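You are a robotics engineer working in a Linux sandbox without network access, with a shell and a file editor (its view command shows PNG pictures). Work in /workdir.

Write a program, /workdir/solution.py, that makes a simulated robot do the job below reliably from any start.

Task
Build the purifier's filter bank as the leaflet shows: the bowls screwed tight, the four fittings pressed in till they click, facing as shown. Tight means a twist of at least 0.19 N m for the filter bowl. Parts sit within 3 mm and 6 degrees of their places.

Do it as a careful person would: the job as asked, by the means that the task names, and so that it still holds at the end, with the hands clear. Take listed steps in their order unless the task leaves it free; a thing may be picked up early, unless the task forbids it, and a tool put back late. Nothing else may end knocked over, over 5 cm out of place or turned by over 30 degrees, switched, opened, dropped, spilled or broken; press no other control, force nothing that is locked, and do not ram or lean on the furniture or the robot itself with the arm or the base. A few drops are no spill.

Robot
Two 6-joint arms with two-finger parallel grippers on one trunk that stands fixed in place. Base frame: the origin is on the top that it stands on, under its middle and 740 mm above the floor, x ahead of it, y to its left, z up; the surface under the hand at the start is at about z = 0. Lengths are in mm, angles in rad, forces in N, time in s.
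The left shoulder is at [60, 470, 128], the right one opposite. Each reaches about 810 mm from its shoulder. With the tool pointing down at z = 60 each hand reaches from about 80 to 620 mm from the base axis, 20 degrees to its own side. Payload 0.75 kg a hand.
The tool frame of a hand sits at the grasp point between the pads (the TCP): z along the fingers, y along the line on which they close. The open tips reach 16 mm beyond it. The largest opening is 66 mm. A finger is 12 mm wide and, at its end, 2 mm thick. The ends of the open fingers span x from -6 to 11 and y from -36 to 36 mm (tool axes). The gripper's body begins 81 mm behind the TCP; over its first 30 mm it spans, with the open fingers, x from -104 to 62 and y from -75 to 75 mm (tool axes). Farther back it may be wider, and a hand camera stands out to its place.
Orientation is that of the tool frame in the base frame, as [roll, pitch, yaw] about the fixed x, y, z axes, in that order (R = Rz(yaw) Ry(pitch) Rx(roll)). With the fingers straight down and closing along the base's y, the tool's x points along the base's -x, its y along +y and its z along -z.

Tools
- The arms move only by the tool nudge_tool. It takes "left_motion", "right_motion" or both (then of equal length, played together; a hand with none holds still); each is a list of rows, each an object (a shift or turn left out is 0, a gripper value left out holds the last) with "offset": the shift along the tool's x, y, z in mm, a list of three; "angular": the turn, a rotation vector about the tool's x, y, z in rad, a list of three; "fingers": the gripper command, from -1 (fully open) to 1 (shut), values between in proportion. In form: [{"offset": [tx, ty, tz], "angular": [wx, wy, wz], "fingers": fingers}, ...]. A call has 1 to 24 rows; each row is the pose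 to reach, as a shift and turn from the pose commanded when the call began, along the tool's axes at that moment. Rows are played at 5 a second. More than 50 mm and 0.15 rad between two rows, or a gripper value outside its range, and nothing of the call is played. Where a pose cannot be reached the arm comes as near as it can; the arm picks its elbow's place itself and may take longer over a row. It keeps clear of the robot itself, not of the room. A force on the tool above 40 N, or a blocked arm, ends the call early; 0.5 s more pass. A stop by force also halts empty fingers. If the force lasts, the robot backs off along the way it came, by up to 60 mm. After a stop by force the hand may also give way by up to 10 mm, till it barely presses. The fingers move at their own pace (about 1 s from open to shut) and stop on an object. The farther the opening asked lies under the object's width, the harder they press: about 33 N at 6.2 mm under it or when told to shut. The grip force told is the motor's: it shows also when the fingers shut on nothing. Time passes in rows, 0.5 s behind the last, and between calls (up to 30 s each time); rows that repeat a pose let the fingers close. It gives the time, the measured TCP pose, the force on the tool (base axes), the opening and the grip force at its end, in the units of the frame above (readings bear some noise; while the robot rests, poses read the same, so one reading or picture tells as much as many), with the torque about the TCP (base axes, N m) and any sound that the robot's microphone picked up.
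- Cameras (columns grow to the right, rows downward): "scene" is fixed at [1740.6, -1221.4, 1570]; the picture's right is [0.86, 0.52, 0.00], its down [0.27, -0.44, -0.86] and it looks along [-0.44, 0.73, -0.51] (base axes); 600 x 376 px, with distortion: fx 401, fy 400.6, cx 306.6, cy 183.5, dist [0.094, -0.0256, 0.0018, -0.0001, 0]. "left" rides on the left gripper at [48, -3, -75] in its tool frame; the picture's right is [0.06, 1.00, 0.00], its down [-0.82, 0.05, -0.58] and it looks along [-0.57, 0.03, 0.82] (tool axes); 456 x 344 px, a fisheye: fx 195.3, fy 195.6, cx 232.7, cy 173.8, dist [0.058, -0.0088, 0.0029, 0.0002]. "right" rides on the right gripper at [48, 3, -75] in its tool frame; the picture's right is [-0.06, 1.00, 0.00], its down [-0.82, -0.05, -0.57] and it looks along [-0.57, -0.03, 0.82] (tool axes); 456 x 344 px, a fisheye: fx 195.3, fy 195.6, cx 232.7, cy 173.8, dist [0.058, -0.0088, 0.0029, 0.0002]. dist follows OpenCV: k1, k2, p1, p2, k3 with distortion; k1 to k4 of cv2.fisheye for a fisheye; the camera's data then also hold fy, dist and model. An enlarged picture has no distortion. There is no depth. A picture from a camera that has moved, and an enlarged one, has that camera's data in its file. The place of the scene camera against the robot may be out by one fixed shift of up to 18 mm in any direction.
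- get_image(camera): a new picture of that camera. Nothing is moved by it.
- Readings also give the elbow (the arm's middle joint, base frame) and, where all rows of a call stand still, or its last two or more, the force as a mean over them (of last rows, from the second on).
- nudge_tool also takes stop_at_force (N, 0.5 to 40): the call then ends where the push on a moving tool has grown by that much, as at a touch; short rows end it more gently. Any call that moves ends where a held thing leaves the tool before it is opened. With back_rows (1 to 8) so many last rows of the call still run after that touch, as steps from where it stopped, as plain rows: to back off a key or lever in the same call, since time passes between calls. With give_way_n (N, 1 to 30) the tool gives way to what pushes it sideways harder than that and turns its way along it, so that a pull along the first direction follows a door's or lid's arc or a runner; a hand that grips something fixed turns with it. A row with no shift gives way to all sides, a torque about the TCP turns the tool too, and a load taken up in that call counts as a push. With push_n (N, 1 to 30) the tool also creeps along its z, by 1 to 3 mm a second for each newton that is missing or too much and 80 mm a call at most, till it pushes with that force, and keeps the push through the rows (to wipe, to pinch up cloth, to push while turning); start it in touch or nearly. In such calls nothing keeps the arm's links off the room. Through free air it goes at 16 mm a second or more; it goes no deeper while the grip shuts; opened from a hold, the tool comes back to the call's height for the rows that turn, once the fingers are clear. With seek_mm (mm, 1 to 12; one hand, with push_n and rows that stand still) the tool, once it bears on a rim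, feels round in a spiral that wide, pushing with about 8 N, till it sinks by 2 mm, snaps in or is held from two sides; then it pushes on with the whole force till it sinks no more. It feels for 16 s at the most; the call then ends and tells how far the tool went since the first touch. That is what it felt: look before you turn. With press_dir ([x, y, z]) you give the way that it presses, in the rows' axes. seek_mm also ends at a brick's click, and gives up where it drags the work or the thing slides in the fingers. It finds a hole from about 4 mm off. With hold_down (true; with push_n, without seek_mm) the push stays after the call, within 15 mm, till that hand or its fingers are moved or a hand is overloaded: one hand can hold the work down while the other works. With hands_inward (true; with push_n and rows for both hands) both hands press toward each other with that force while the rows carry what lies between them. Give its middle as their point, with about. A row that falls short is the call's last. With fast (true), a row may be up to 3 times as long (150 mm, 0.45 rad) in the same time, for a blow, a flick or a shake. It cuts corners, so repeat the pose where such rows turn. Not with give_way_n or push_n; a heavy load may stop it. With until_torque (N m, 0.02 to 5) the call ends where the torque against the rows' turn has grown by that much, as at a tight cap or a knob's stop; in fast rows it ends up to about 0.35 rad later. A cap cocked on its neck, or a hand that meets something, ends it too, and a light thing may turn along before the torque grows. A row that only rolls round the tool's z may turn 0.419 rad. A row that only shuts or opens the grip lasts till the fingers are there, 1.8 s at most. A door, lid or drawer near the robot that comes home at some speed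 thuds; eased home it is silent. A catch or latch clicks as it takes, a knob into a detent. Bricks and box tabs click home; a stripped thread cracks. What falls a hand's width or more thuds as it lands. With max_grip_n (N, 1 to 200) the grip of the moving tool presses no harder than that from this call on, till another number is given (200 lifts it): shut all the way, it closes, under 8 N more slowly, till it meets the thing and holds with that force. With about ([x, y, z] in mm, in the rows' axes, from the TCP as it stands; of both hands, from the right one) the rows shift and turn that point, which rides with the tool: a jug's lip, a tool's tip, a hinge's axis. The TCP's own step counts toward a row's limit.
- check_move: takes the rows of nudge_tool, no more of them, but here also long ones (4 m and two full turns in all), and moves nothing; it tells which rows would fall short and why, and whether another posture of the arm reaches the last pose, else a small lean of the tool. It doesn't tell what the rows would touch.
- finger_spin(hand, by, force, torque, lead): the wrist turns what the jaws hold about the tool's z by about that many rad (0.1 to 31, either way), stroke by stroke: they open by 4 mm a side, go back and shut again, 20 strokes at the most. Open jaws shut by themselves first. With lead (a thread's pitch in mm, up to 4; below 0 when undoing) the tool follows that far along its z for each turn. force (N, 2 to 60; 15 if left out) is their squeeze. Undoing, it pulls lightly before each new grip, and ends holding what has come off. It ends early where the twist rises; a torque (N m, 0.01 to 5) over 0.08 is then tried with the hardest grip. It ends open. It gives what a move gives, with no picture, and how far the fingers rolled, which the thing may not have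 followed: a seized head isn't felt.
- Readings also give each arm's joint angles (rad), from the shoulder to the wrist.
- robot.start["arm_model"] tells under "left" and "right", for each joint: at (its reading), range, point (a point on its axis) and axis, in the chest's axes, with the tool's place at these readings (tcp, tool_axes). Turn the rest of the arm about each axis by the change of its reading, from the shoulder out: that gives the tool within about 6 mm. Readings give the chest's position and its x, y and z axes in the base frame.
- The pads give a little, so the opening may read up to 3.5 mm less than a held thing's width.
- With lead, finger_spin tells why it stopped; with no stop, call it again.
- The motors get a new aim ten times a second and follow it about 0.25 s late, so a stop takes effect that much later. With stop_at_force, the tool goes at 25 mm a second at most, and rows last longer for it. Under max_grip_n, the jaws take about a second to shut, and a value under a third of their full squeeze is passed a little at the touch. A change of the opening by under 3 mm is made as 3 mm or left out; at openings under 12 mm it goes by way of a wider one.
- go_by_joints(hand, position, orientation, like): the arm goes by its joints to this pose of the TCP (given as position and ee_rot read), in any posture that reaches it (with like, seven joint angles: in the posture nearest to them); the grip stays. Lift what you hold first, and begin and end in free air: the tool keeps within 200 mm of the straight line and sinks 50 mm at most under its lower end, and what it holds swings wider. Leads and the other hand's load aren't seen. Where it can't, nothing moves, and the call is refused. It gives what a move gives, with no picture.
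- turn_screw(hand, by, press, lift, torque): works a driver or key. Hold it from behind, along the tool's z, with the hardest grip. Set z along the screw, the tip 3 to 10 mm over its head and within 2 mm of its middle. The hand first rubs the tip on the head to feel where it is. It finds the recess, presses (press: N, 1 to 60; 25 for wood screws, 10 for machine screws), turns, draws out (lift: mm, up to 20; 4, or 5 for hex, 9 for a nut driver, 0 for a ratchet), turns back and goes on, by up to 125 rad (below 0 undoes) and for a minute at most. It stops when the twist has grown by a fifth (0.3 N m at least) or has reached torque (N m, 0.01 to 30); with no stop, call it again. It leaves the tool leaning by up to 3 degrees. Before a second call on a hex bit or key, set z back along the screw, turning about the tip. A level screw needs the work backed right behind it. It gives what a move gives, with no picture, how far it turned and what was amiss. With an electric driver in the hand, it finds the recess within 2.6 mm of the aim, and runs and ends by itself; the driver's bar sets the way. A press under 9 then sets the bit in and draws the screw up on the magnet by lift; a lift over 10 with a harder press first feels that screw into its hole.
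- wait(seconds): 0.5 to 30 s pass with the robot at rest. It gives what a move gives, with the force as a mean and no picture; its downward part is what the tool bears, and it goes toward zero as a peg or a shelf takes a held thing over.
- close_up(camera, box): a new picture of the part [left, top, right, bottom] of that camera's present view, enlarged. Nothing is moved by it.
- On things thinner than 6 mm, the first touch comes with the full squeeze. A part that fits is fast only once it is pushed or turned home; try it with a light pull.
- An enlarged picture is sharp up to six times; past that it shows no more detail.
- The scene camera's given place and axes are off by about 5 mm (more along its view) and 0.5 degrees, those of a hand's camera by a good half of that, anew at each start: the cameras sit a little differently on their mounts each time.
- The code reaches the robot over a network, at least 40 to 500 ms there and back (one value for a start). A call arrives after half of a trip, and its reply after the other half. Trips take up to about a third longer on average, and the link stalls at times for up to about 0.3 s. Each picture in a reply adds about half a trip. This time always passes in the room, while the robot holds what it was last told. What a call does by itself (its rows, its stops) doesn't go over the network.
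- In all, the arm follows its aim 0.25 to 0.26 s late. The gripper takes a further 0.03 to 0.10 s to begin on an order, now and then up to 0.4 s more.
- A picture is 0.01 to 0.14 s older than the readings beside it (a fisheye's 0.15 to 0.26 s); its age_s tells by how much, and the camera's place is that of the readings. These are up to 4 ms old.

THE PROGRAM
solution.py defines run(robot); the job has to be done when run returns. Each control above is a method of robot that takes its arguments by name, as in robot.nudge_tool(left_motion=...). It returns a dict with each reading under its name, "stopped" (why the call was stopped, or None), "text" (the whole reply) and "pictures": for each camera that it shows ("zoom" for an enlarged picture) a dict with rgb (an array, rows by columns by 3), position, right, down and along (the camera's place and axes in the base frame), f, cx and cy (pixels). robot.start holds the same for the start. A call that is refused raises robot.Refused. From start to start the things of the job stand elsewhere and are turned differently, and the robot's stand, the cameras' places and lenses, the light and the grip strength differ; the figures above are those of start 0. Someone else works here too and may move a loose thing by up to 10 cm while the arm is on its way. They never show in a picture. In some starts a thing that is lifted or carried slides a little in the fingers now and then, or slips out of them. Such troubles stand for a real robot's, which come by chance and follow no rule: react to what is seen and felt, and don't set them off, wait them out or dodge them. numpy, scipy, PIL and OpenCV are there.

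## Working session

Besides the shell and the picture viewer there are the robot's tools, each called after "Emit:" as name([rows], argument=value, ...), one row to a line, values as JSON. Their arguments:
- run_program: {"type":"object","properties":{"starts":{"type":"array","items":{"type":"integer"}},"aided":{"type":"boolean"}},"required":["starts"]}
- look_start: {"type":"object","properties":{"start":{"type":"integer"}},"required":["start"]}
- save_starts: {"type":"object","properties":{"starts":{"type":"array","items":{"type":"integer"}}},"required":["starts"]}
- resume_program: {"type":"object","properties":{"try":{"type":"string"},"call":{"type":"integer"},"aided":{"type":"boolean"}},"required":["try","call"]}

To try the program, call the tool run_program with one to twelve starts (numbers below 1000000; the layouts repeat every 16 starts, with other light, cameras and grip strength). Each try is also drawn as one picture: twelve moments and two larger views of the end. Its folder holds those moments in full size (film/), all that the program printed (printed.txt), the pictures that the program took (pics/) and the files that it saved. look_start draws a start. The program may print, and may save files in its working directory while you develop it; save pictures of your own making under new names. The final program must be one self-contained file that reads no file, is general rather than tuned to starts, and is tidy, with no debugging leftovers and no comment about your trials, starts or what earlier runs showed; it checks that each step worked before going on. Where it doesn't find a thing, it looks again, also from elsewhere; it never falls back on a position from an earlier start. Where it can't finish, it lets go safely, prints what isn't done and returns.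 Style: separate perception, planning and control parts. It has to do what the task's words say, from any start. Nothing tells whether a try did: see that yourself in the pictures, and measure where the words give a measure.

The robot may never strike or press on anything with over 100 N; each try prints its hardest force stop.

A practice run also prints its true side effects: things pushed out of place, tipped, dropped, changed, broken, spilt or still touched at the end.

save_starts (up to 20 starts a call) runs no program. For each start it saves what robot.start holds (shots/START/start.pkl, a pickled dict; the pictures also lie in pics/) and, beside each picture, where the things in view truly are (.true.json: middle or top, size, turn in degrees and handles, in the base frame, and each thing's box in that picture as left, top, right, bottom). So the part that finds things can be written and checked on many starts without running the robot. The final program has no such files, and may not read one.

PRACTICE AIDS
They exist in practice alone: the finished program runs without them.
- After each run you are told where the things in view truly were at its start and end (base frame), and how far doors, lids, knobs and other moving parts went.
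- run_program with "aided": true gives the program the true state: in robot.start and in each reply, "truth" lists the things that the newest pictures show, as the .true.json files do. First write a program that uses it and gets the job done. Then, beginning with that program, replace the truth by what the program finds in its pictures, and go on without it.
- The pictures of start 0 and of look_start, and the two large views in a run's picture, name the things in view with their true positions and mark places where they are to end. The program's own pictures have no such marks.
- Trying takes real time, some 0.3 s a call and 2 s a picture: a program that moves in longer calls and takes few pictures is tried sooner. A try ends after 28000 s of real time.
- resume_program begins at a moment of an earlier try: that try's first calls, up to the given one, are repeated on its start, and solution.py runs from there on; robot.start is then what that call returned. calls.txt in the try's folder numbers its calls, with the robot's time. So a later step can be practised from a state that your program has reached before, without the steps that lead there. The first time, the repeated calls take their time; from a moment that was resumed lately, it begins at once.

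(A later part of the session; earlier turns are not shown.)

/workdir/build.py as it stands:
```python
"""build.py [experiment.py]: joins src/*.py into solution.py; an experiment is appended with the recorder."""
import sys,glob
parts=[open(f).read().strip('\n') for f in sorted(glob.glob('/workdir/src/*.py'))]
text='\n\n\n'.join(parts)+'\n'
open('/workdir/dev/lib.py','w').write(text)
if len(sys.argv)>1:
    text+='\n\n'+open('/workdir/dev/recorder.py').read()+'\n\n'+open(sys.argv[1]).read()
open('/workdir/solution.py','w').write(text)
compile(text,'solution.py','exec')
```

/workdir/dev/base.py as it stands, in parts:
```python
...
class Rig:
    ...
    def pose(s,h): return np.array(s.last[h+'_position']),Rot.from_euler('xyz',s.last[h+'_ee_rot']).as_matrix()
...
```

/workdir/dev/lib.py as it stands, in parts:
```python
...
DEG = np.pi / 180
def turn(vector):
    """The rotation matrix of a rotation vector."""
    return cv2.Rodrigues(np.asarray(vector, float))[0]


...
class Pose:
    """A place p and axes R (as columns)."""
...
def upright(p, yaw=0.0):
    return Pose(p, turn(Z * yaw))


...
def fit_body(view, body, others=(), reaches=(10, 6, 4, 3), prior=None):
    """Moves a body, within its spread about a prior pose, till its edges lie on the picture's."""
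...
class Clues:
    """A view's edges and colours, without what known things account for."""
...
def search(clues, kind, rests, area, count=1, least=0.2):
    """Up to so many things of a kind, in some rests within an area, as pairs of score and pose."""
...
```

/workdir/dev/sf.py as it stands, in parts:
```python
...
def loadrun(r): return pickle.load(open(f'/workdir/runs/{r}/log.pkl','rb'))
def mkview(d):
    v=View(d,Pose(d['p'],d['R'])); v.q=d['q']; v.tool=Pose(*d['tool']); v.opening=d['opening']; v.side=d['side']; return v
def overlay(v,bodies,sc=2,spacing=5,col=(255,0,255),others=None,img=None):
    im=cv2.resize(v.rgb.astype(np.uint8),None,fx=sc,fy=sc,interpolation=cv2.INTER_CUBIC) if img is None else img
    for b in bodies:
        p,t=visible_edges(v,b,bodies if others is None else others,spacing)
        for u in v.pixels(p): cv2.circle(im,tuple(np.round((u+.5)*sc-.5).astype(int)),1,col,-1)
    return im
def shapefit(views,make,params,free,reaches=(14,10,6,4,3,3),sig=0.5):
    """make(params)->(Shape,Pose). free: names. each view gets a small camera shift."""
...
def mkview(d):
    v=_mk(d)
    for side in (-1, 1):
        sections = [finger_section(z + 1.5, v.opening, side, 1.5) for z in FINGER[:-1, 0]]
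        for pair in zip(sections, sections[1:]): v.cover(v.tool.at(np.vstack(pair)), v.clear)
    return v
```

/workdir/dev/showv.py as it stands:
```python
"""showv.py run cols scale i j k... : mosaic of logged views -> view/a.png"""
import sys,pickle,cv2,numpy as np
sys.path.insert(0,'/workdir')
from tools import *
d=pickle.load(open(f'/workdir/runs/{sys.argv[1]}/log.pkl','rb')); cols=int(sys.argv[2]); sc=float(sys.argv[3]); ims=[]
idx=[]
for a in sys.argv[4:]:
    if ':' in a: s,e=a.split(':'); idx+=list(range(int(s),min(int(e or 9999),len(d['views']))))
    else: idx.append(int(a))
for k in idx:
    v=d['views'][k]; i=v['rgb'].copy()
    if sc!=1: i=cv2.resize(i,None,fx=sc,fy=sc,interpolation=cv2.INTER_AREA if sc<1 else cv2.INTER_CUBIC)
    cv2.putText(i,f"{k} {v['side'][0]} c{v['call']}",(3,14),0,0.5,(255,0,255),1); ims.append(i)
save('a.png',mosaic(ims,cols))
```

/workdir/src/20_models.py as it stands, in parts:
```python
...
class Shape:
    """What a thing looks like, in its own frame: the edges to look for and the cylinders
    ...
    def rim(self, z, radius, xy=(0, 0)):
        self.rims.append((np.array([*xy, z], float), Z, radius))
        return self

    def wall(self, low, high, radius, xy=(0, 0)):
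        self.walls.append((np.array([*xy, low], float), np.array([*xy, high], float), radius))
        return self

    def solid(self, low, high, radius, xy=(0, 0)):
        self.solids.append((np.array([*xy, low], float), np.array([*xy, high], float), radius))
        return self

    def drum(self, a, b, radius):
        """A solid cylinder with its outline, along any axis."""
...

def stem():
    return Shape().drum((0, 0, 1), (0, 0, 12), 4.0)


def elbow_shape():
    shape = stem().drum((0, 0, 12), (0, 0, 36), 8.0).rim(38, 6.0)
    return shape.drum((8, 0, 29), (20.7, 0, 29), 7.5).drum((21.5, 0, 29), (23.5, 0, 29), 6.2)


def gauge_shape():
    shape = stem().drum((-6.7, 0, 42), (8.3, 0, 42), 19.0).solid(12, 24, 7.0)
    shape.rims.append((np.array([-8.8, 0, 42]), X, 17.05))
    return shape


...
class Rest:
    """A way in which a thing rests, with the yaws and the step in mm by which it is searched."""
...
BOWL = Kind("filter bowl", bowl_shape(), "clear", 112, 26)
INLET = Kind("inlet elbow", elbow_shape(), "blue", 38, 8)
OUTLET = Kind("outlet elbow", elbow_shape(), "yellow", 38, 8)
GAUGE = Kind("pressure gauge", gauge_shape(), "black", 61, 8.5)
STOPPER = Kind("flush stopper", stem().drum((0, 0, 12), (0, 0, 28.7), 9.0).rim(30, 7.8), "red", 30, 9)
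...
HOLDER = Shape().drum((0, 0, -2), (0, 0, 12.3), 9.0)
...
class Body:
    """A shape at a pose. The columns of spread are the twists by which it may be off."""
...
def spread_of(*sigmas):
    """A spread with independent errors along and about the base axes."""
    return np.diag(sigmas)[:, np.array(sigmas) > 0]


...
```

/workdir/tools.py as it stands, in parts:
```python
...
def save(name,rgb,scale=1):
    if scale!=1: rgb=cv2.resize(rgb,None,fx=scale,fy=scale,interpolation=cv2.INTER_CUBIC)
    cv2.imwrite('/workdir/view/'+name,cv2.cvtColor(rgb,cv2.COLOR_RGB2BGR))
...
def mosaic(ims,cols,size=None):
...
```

View /workdir/view/a.png

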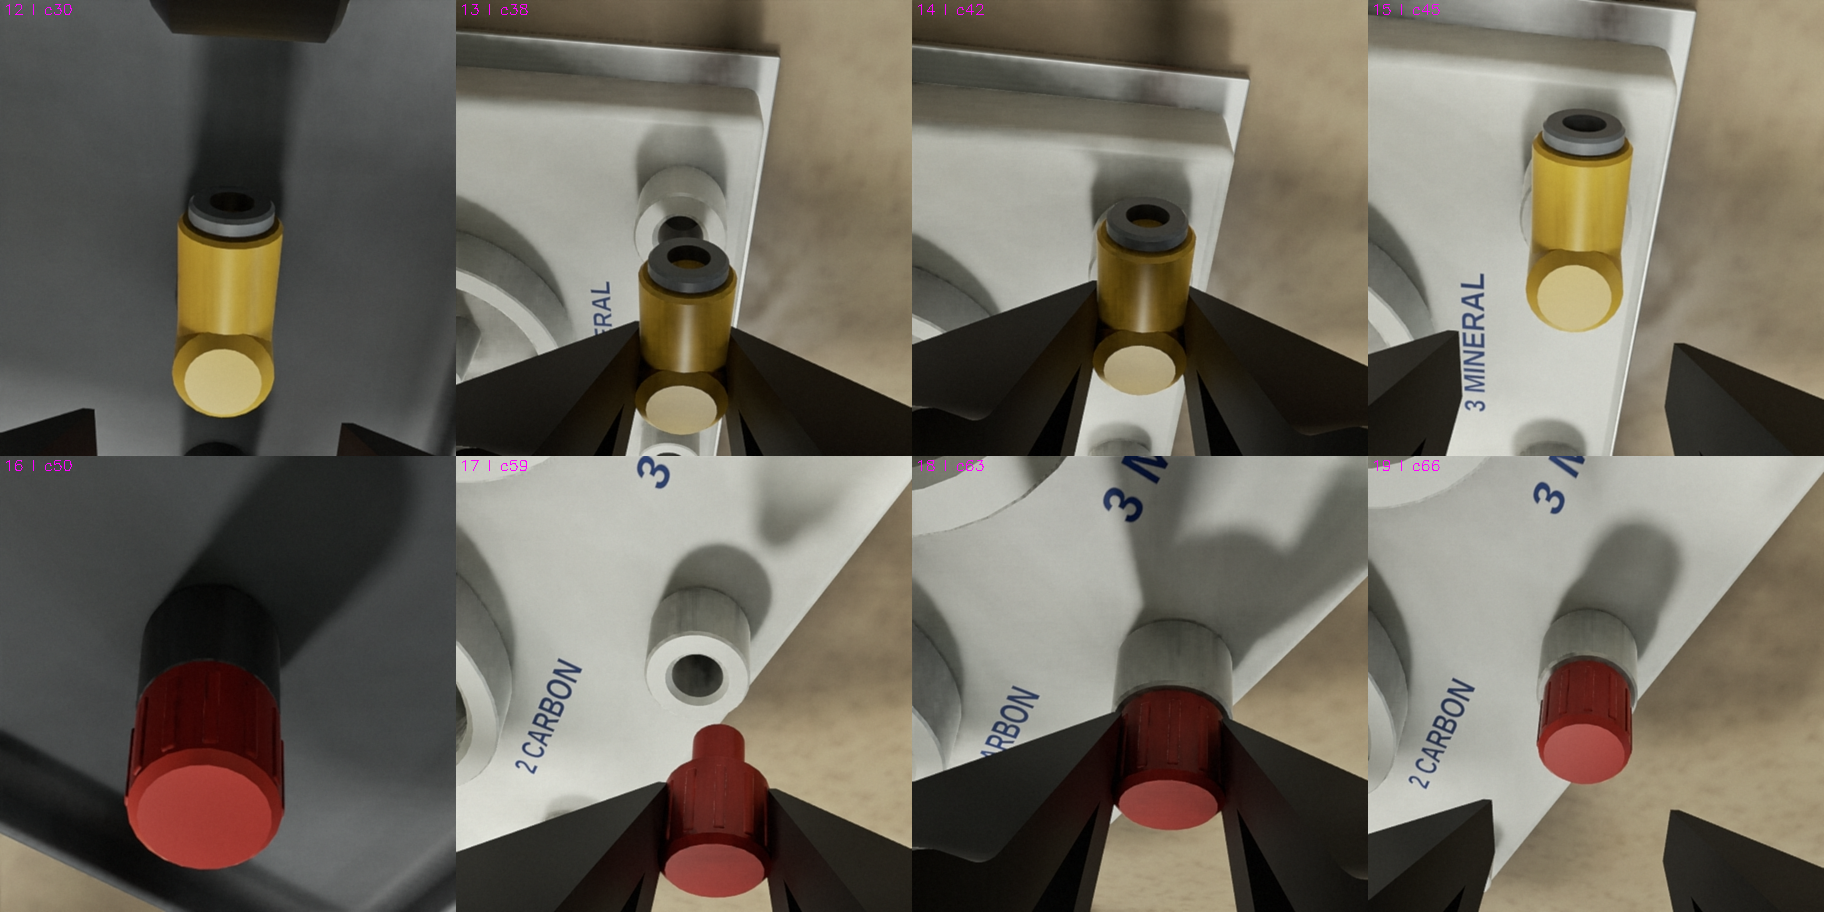

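```bash
cd /workdir && python3 dev/showv.py 008_start0 7 .55 12:40 && cp view/a.png view/b.png && cat > dev/t23.py <<'EOF'
from sf import *
d=loadrun('011_start4'); V=[mkview(x) for x in d['views']]
ims=[]
for k,kind,p,yaw in ((12,OUTLET,[528.39,244.75,6.18],88.6),(16,STOPPER,[526.85,190.11,6],0)):
    b=Body(kind.shape,upright(p,yaw*DEG),spread_of(2,2,1,0,0,.05 if kind is OUTLET else 0)); f=fit_body(V[k],b,[Body(HOLDER,b.pose)],(24,16,10,6,4,3,3)); print(b.pose.p,f.share)
    ims.append(overlay(V[k],[b],2,5,(0,255,0),[Body(HOLDER,b.pose)]))
save('a.png',mosaic(ims,2))
EOF
cd dev && python3 t23.py
```

```text
[528.31 243.73   8.54] 0.25862068965517243
[526.67 188.41   5.45] 0.8442622950819673
```

View /workdir/view/a.png

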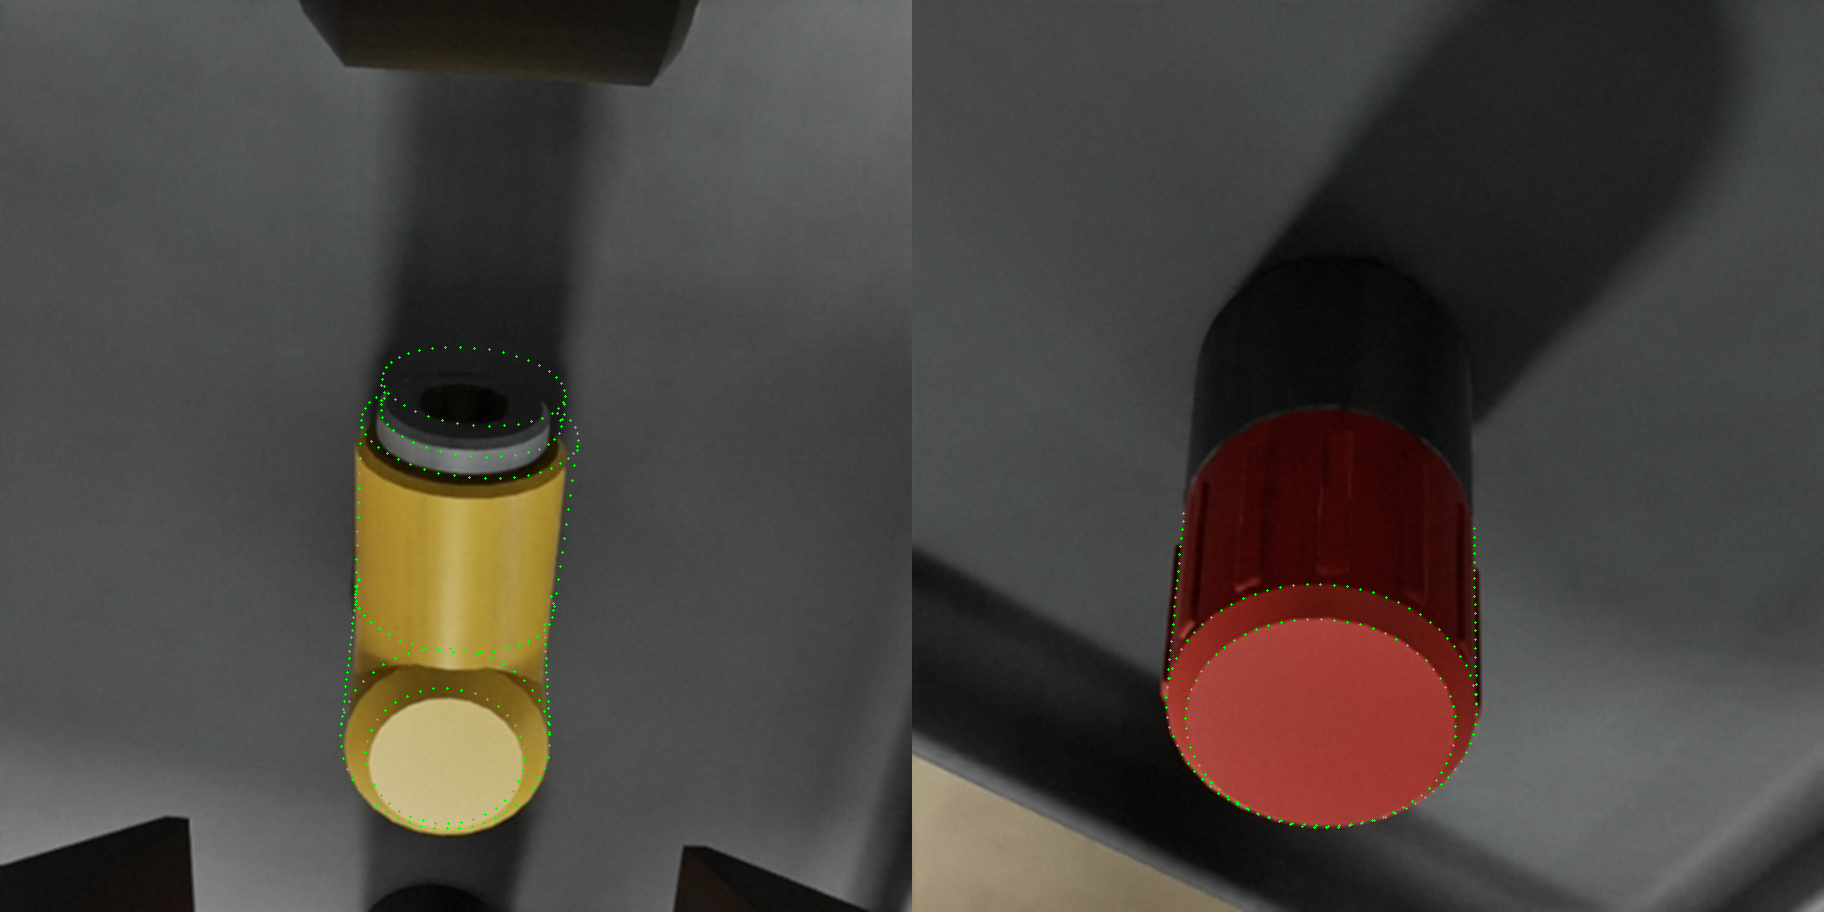

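View /workdir/view/b.png

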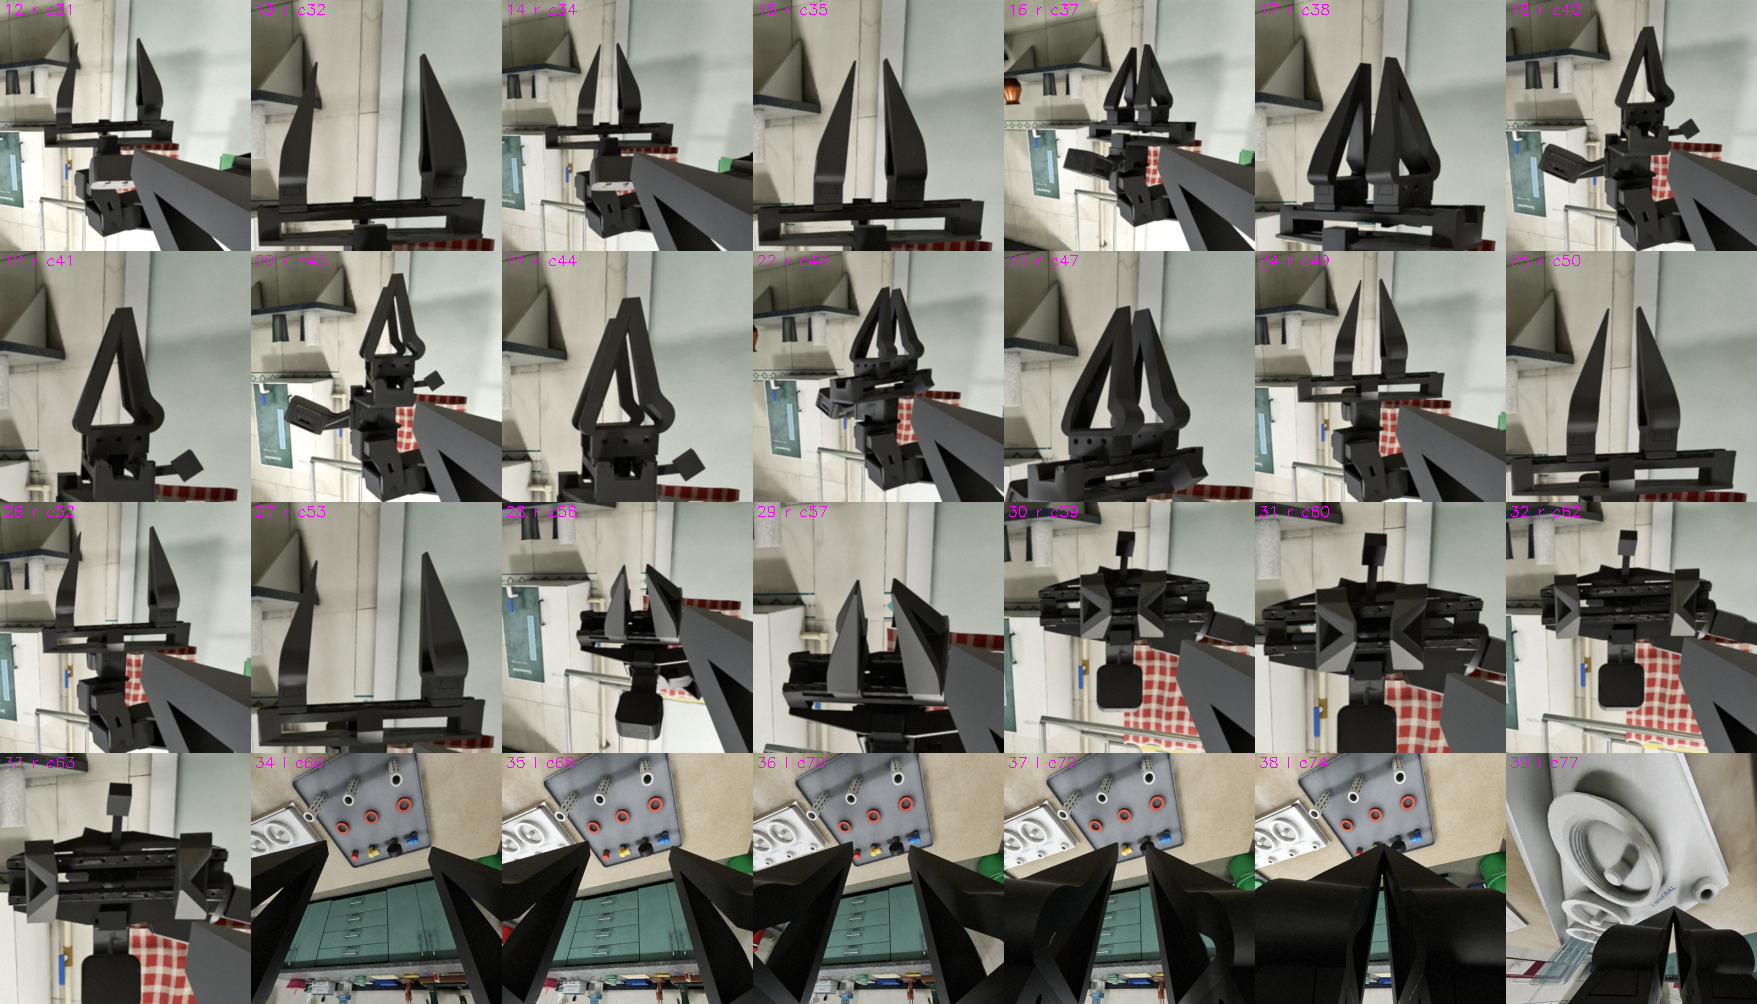

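```bash
cd /workdir && python3 dev/showv.py 007_start0 7 .55 12:40
```

```text
(no output)
```

View /workdir/view/a.png

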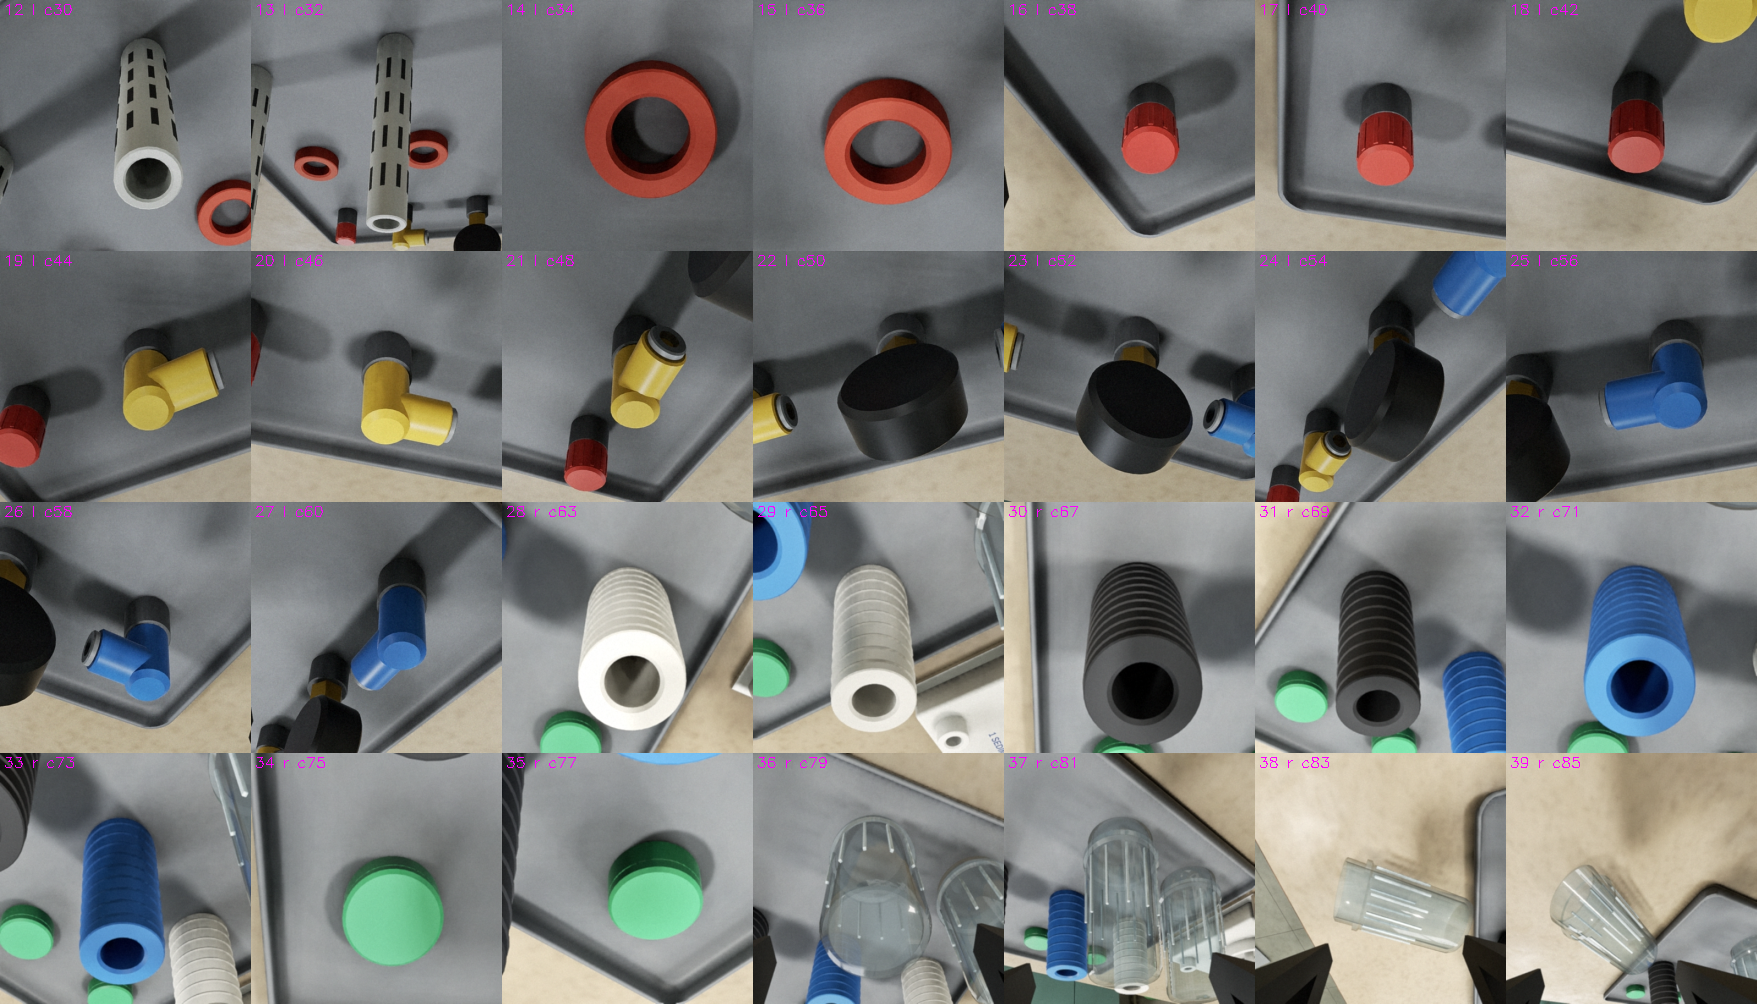

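```bash
cd /workdir && cat > dev/t24.py <<'EOF'
from sf import *
d=loadrun('007_start0'); V=[mkview(x) for x in d['views']]
def make(p):
    s=Shape().rim(p['top'],p['rt']).rim(p['h'],p['R']).wall(p['low'],p['h'],p['R']).rim(p['low'],p['R']).solid(p['low']+.3,p['h']-.3,p['R']-.1)
    a=lambda x: np.array([x,0,p['za']])
    s.walls.append((a(5),a(p['xa']),p['ra'])); s.solids.append((a(0),a(p['xa']-.3),p['ra']-.1)); s.rims.append((a(p['xa']),X,p['ra']))
    s.rims+=[(a(p['x1']),X,p['rc']),(a(p['x2']),X,p['rc']),(a(p['x2']),X,p['rh'])]; s.solids.append((a(p['xa']),a(p['x2']-.3),p['rc']-.1))
    return s,upright([p['x'],p['y'],6],p['yaw']/20)
ims=[]
for idx,kind,p0,yaw in (((19,20,21),OUTLET,[529,243],92),((25,26,27),INLET,[525,360],-88)):
    vs=[V[k] for k in idx]
    r=search([Clues(v) for v in vs],kind,[Rest(Pose([0,0,6]),np.array([yaw-5,yaw+5])*DEG,1.5)],[np.array(p0)-15,np.array(p0)+15],least=.05); print(r[0][0],r[0][1].p,r[0][1].yaw/DEG)
    par=dict(top=38,rt=6,h=36,R=8,low=14,za=29,xa=20.3,ra=7.5,x1=21.5,x2=23.5,rc=6.2,rh=3.2,x=r[0][1].p[0],y=r[0][1].p[1],yaw=r[0][1].yaw*20)
    par=shapefit(vs,make,par,['x','y','yaw'],(10,6,4))
    par=shapefit(vs,make,par,list(par),(6,4,4,3,3))
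    for v in vs: ims.append(overlay(v,[Body(*make(par))],2,5,(255,0,255))[156:756,156:756])
save('a.png',mosaic(ims,3))
EOF
cd dev && python3 t24.py
```

```text
0.46970439505634637 [530.05 239.85   6.  ] 92.2
x=530.82(0.29) y=240.43(0.29) yaw=32.21(0.04) share 0.56 off [-0.39 -0.1   2.12  0.2  -0.45  0.96  0.2   0.55  1.93]
top=37.79(0.57) rt=6.04(0.04) h=35.74(0.58) R=8.07(0.04) low=12.45(0.68) za=28.60(0.61) xa=20.65(0.11) ra=7.58(0.04) x1=21.30(0.11) x2=23.21(0.12) rc=6.04(0.04) rh=2.86(0.10) x=531.05(0.45) y=240.75(0.32) yaw=32.13(0.04) share 0.84 off [ 0.28  0.13 -0.35 -0.49  0.08  0.48  0.21 -0.21 -0.14]
0.4323019582622282 [525.3 361.5   6. ] -88.2
x=526.02(0.29) y=361.12(0.29) yaw=-30.68(0.03) share 0.71 off [-0.23  0.15  1.67 -0.05  0.3   1.57  0.27 -0.44  1.32]
top=38.08(0.57) rt=5.97(0.04) h=36.01(0.57) R=7.95(0.04) low=12.79(0.68) za=28.94(0.61) xa=20.42(0.11) ra=7.46(0.04) x1=21.47(0.11) x2=22.97(0.12) rc=6.12(0.06) rh=1.85(0.26) x=526.01(0.46) y=361.09(0.29) yaw=-30.66(0.05) share 0.82 off [ 0.09 -0.05 -0.13  0.03 -0.   -0.03 -0.12  0.05  0.16]
```

View /workdir/view/a.png

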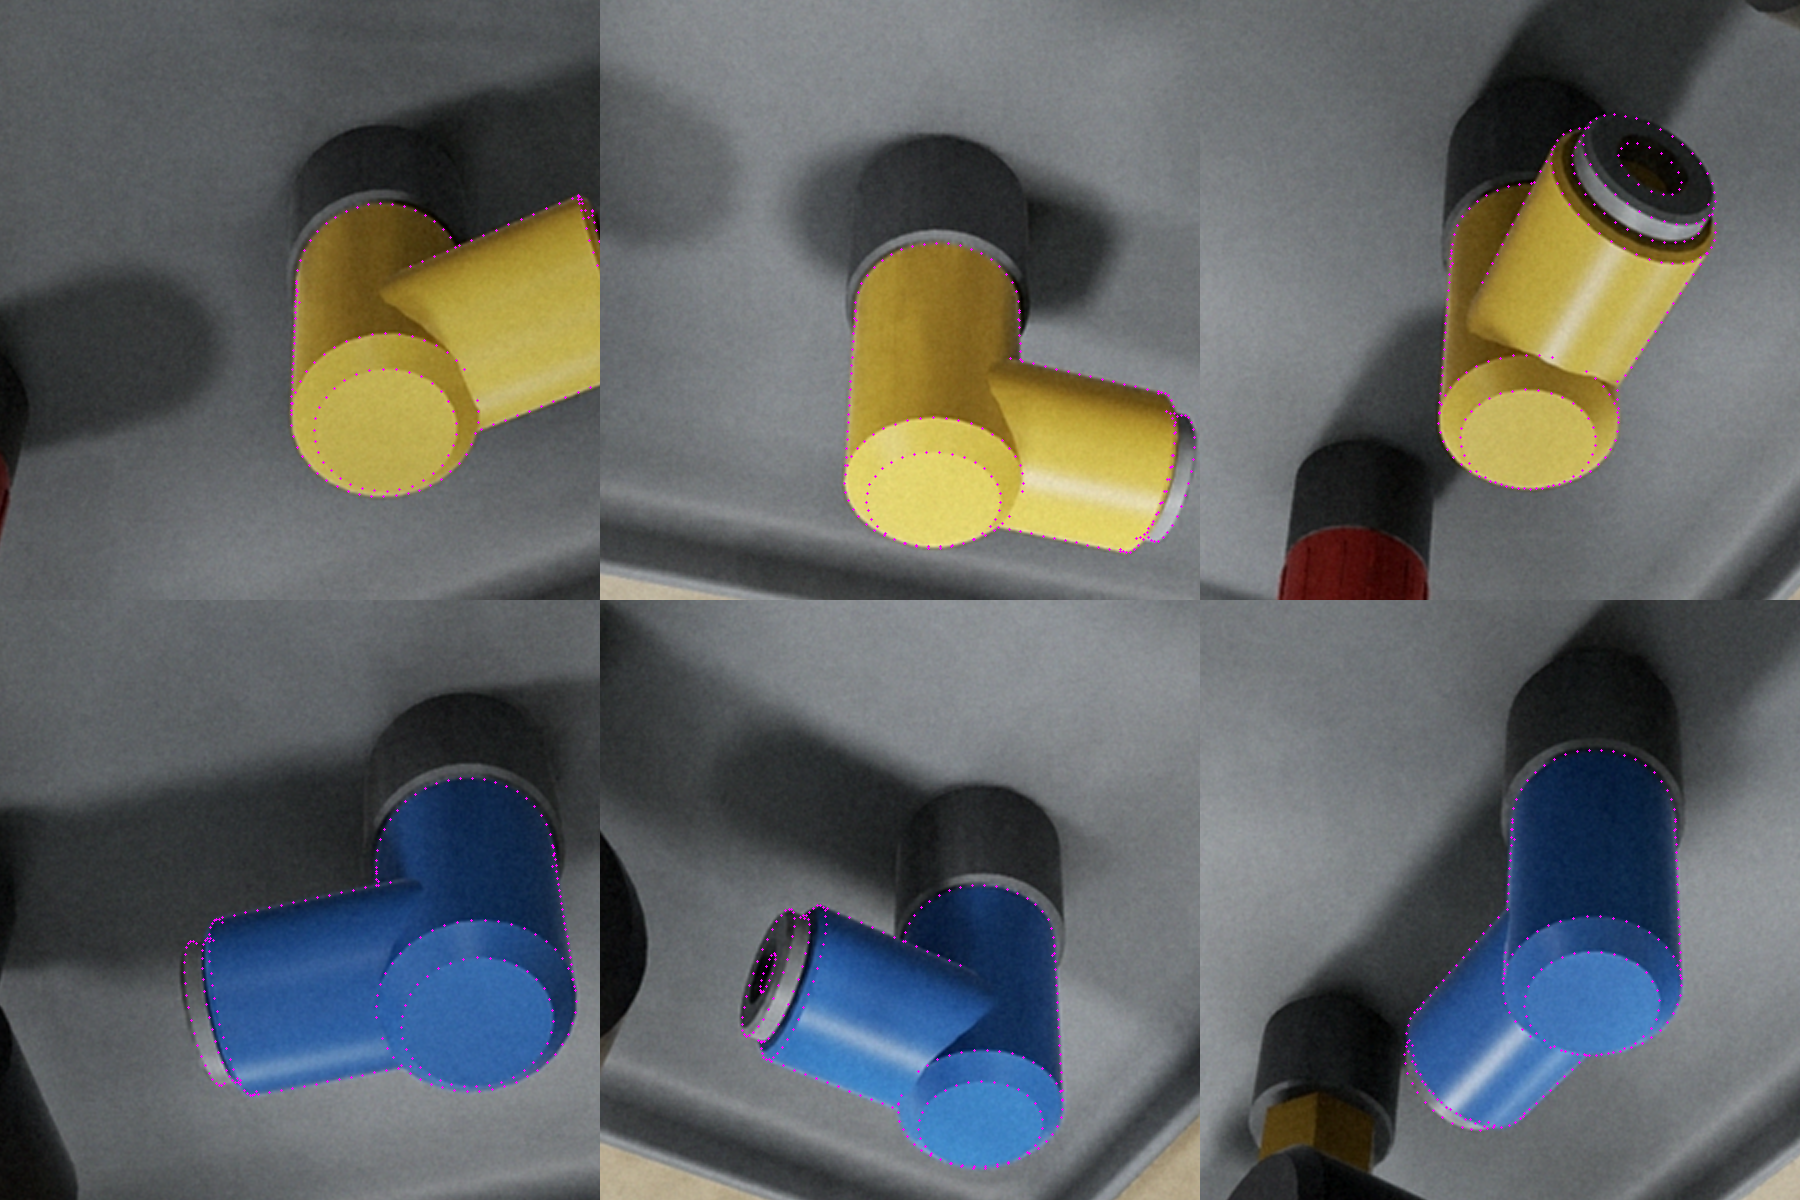

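```bash
cd /workdir && python3 - <<'EOF'
p='/workdir/src/20_models.py'; s=open(p).read()
a=s.index('def stem():'); b=s.index('def gauge_shape')
s=s[:a]+'''def stem():
    return Shape(spacing=3.0).drum((0, 0, 1), (0, 0, 12), 4.4)


def elbow_shape():
    shape = stem().drum((0, 0, 12.7), (0, 0, 36), 8.0).rim(38, 6.0).drum((21.4, 0, 29), (23.1, 0, 29), 6.05)
    root, end = np.array([[4.0, 0, 29], [20.5, 0, 29]])
    shape.rims += [(end, X, 7.5), (end + 2.6 * X, X, 2.9)]
    shape.walls.append((root, end, 7.5))
    shape.solids.append((root, end - 0.3 * X, 7.4))
    return shape


'''+s[b:]
open(p,'w').write(s)
EOF
python3 build.py; cat > dev/t25.py <<'EOF'
from sf import *
d=loadrun('007_start0'); V=[mkview(x) for x in d['views']]
ims=[]
def lying(k,n,z=2): return Rest(Pose([-k.height/2,0,z+k.radius],turn(Y*np.pi/2)),np.arange(0,n,9)*DEG,5.)
for idx,kind,p0,rest in (((22,23,24),GAUGE,[528,308],Rest(Pose([0,0,6]),np.array([-5,5])*DEG,1.5)),((37,),BOWL,[385,-335],Rest(Pose([0,0,4]))),((38,39),BOWL,[398,-527],lying(BOWL,360))):
    vs=[V[k] for k in idx]
    r=search([Clues(v) for v in vs],kind,[rest],[np.array(p0)-15,np.array(p0)+15],least=.05); print(r[0][0],r[0][1].p,r[0][1].axis)
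    for v in vs:
        b=Body(kind.shape,r[0][1],spread_of(2,2,1,.02,.02,.05)); f=fit_body(v,b,[],(8,6,4,3,3)); print(f.share,b.pose.p,b.pose.axis)
        ims.append(overlay(v,[b],2,7,(255,0,255))[106:806,106:806])
save('a.png',mosaic(ims,3,(620,620)))
EOF
cd dev && python3 t25.py
```

```text
0.5502693181532827 [526.95 306.2    6.  ] [0. 0. 1.]
0.7458563535911602 [527.76 306.39   4.43] [ 0.   -0.01  1.  ]
0.7931034482758621 [527.81 306.68   4.16] [ 0.01 -0.01  1.  ]
0.632768361581921 [527.59 306.24   4.35] [ 0. -0.  1.]
0.44408249670881783 [ 393.1 -329.     4. ] [0. 0. 1.]
0.6242774566473989 [ 392.11 -329.13    4.94] [ 0.   -0.01  1.  ]
0.3098560085867025 [ 380.04 -569.93   28.  ] [0.52 0.86 0.  ]
0.5348837209302325 [ 379.15 -569.4    28.94] [0.52 0.85 0.  ]
0.589041095890411 [ 380.72 -569.79   27.25] [0.51 0.86 0.02]
```

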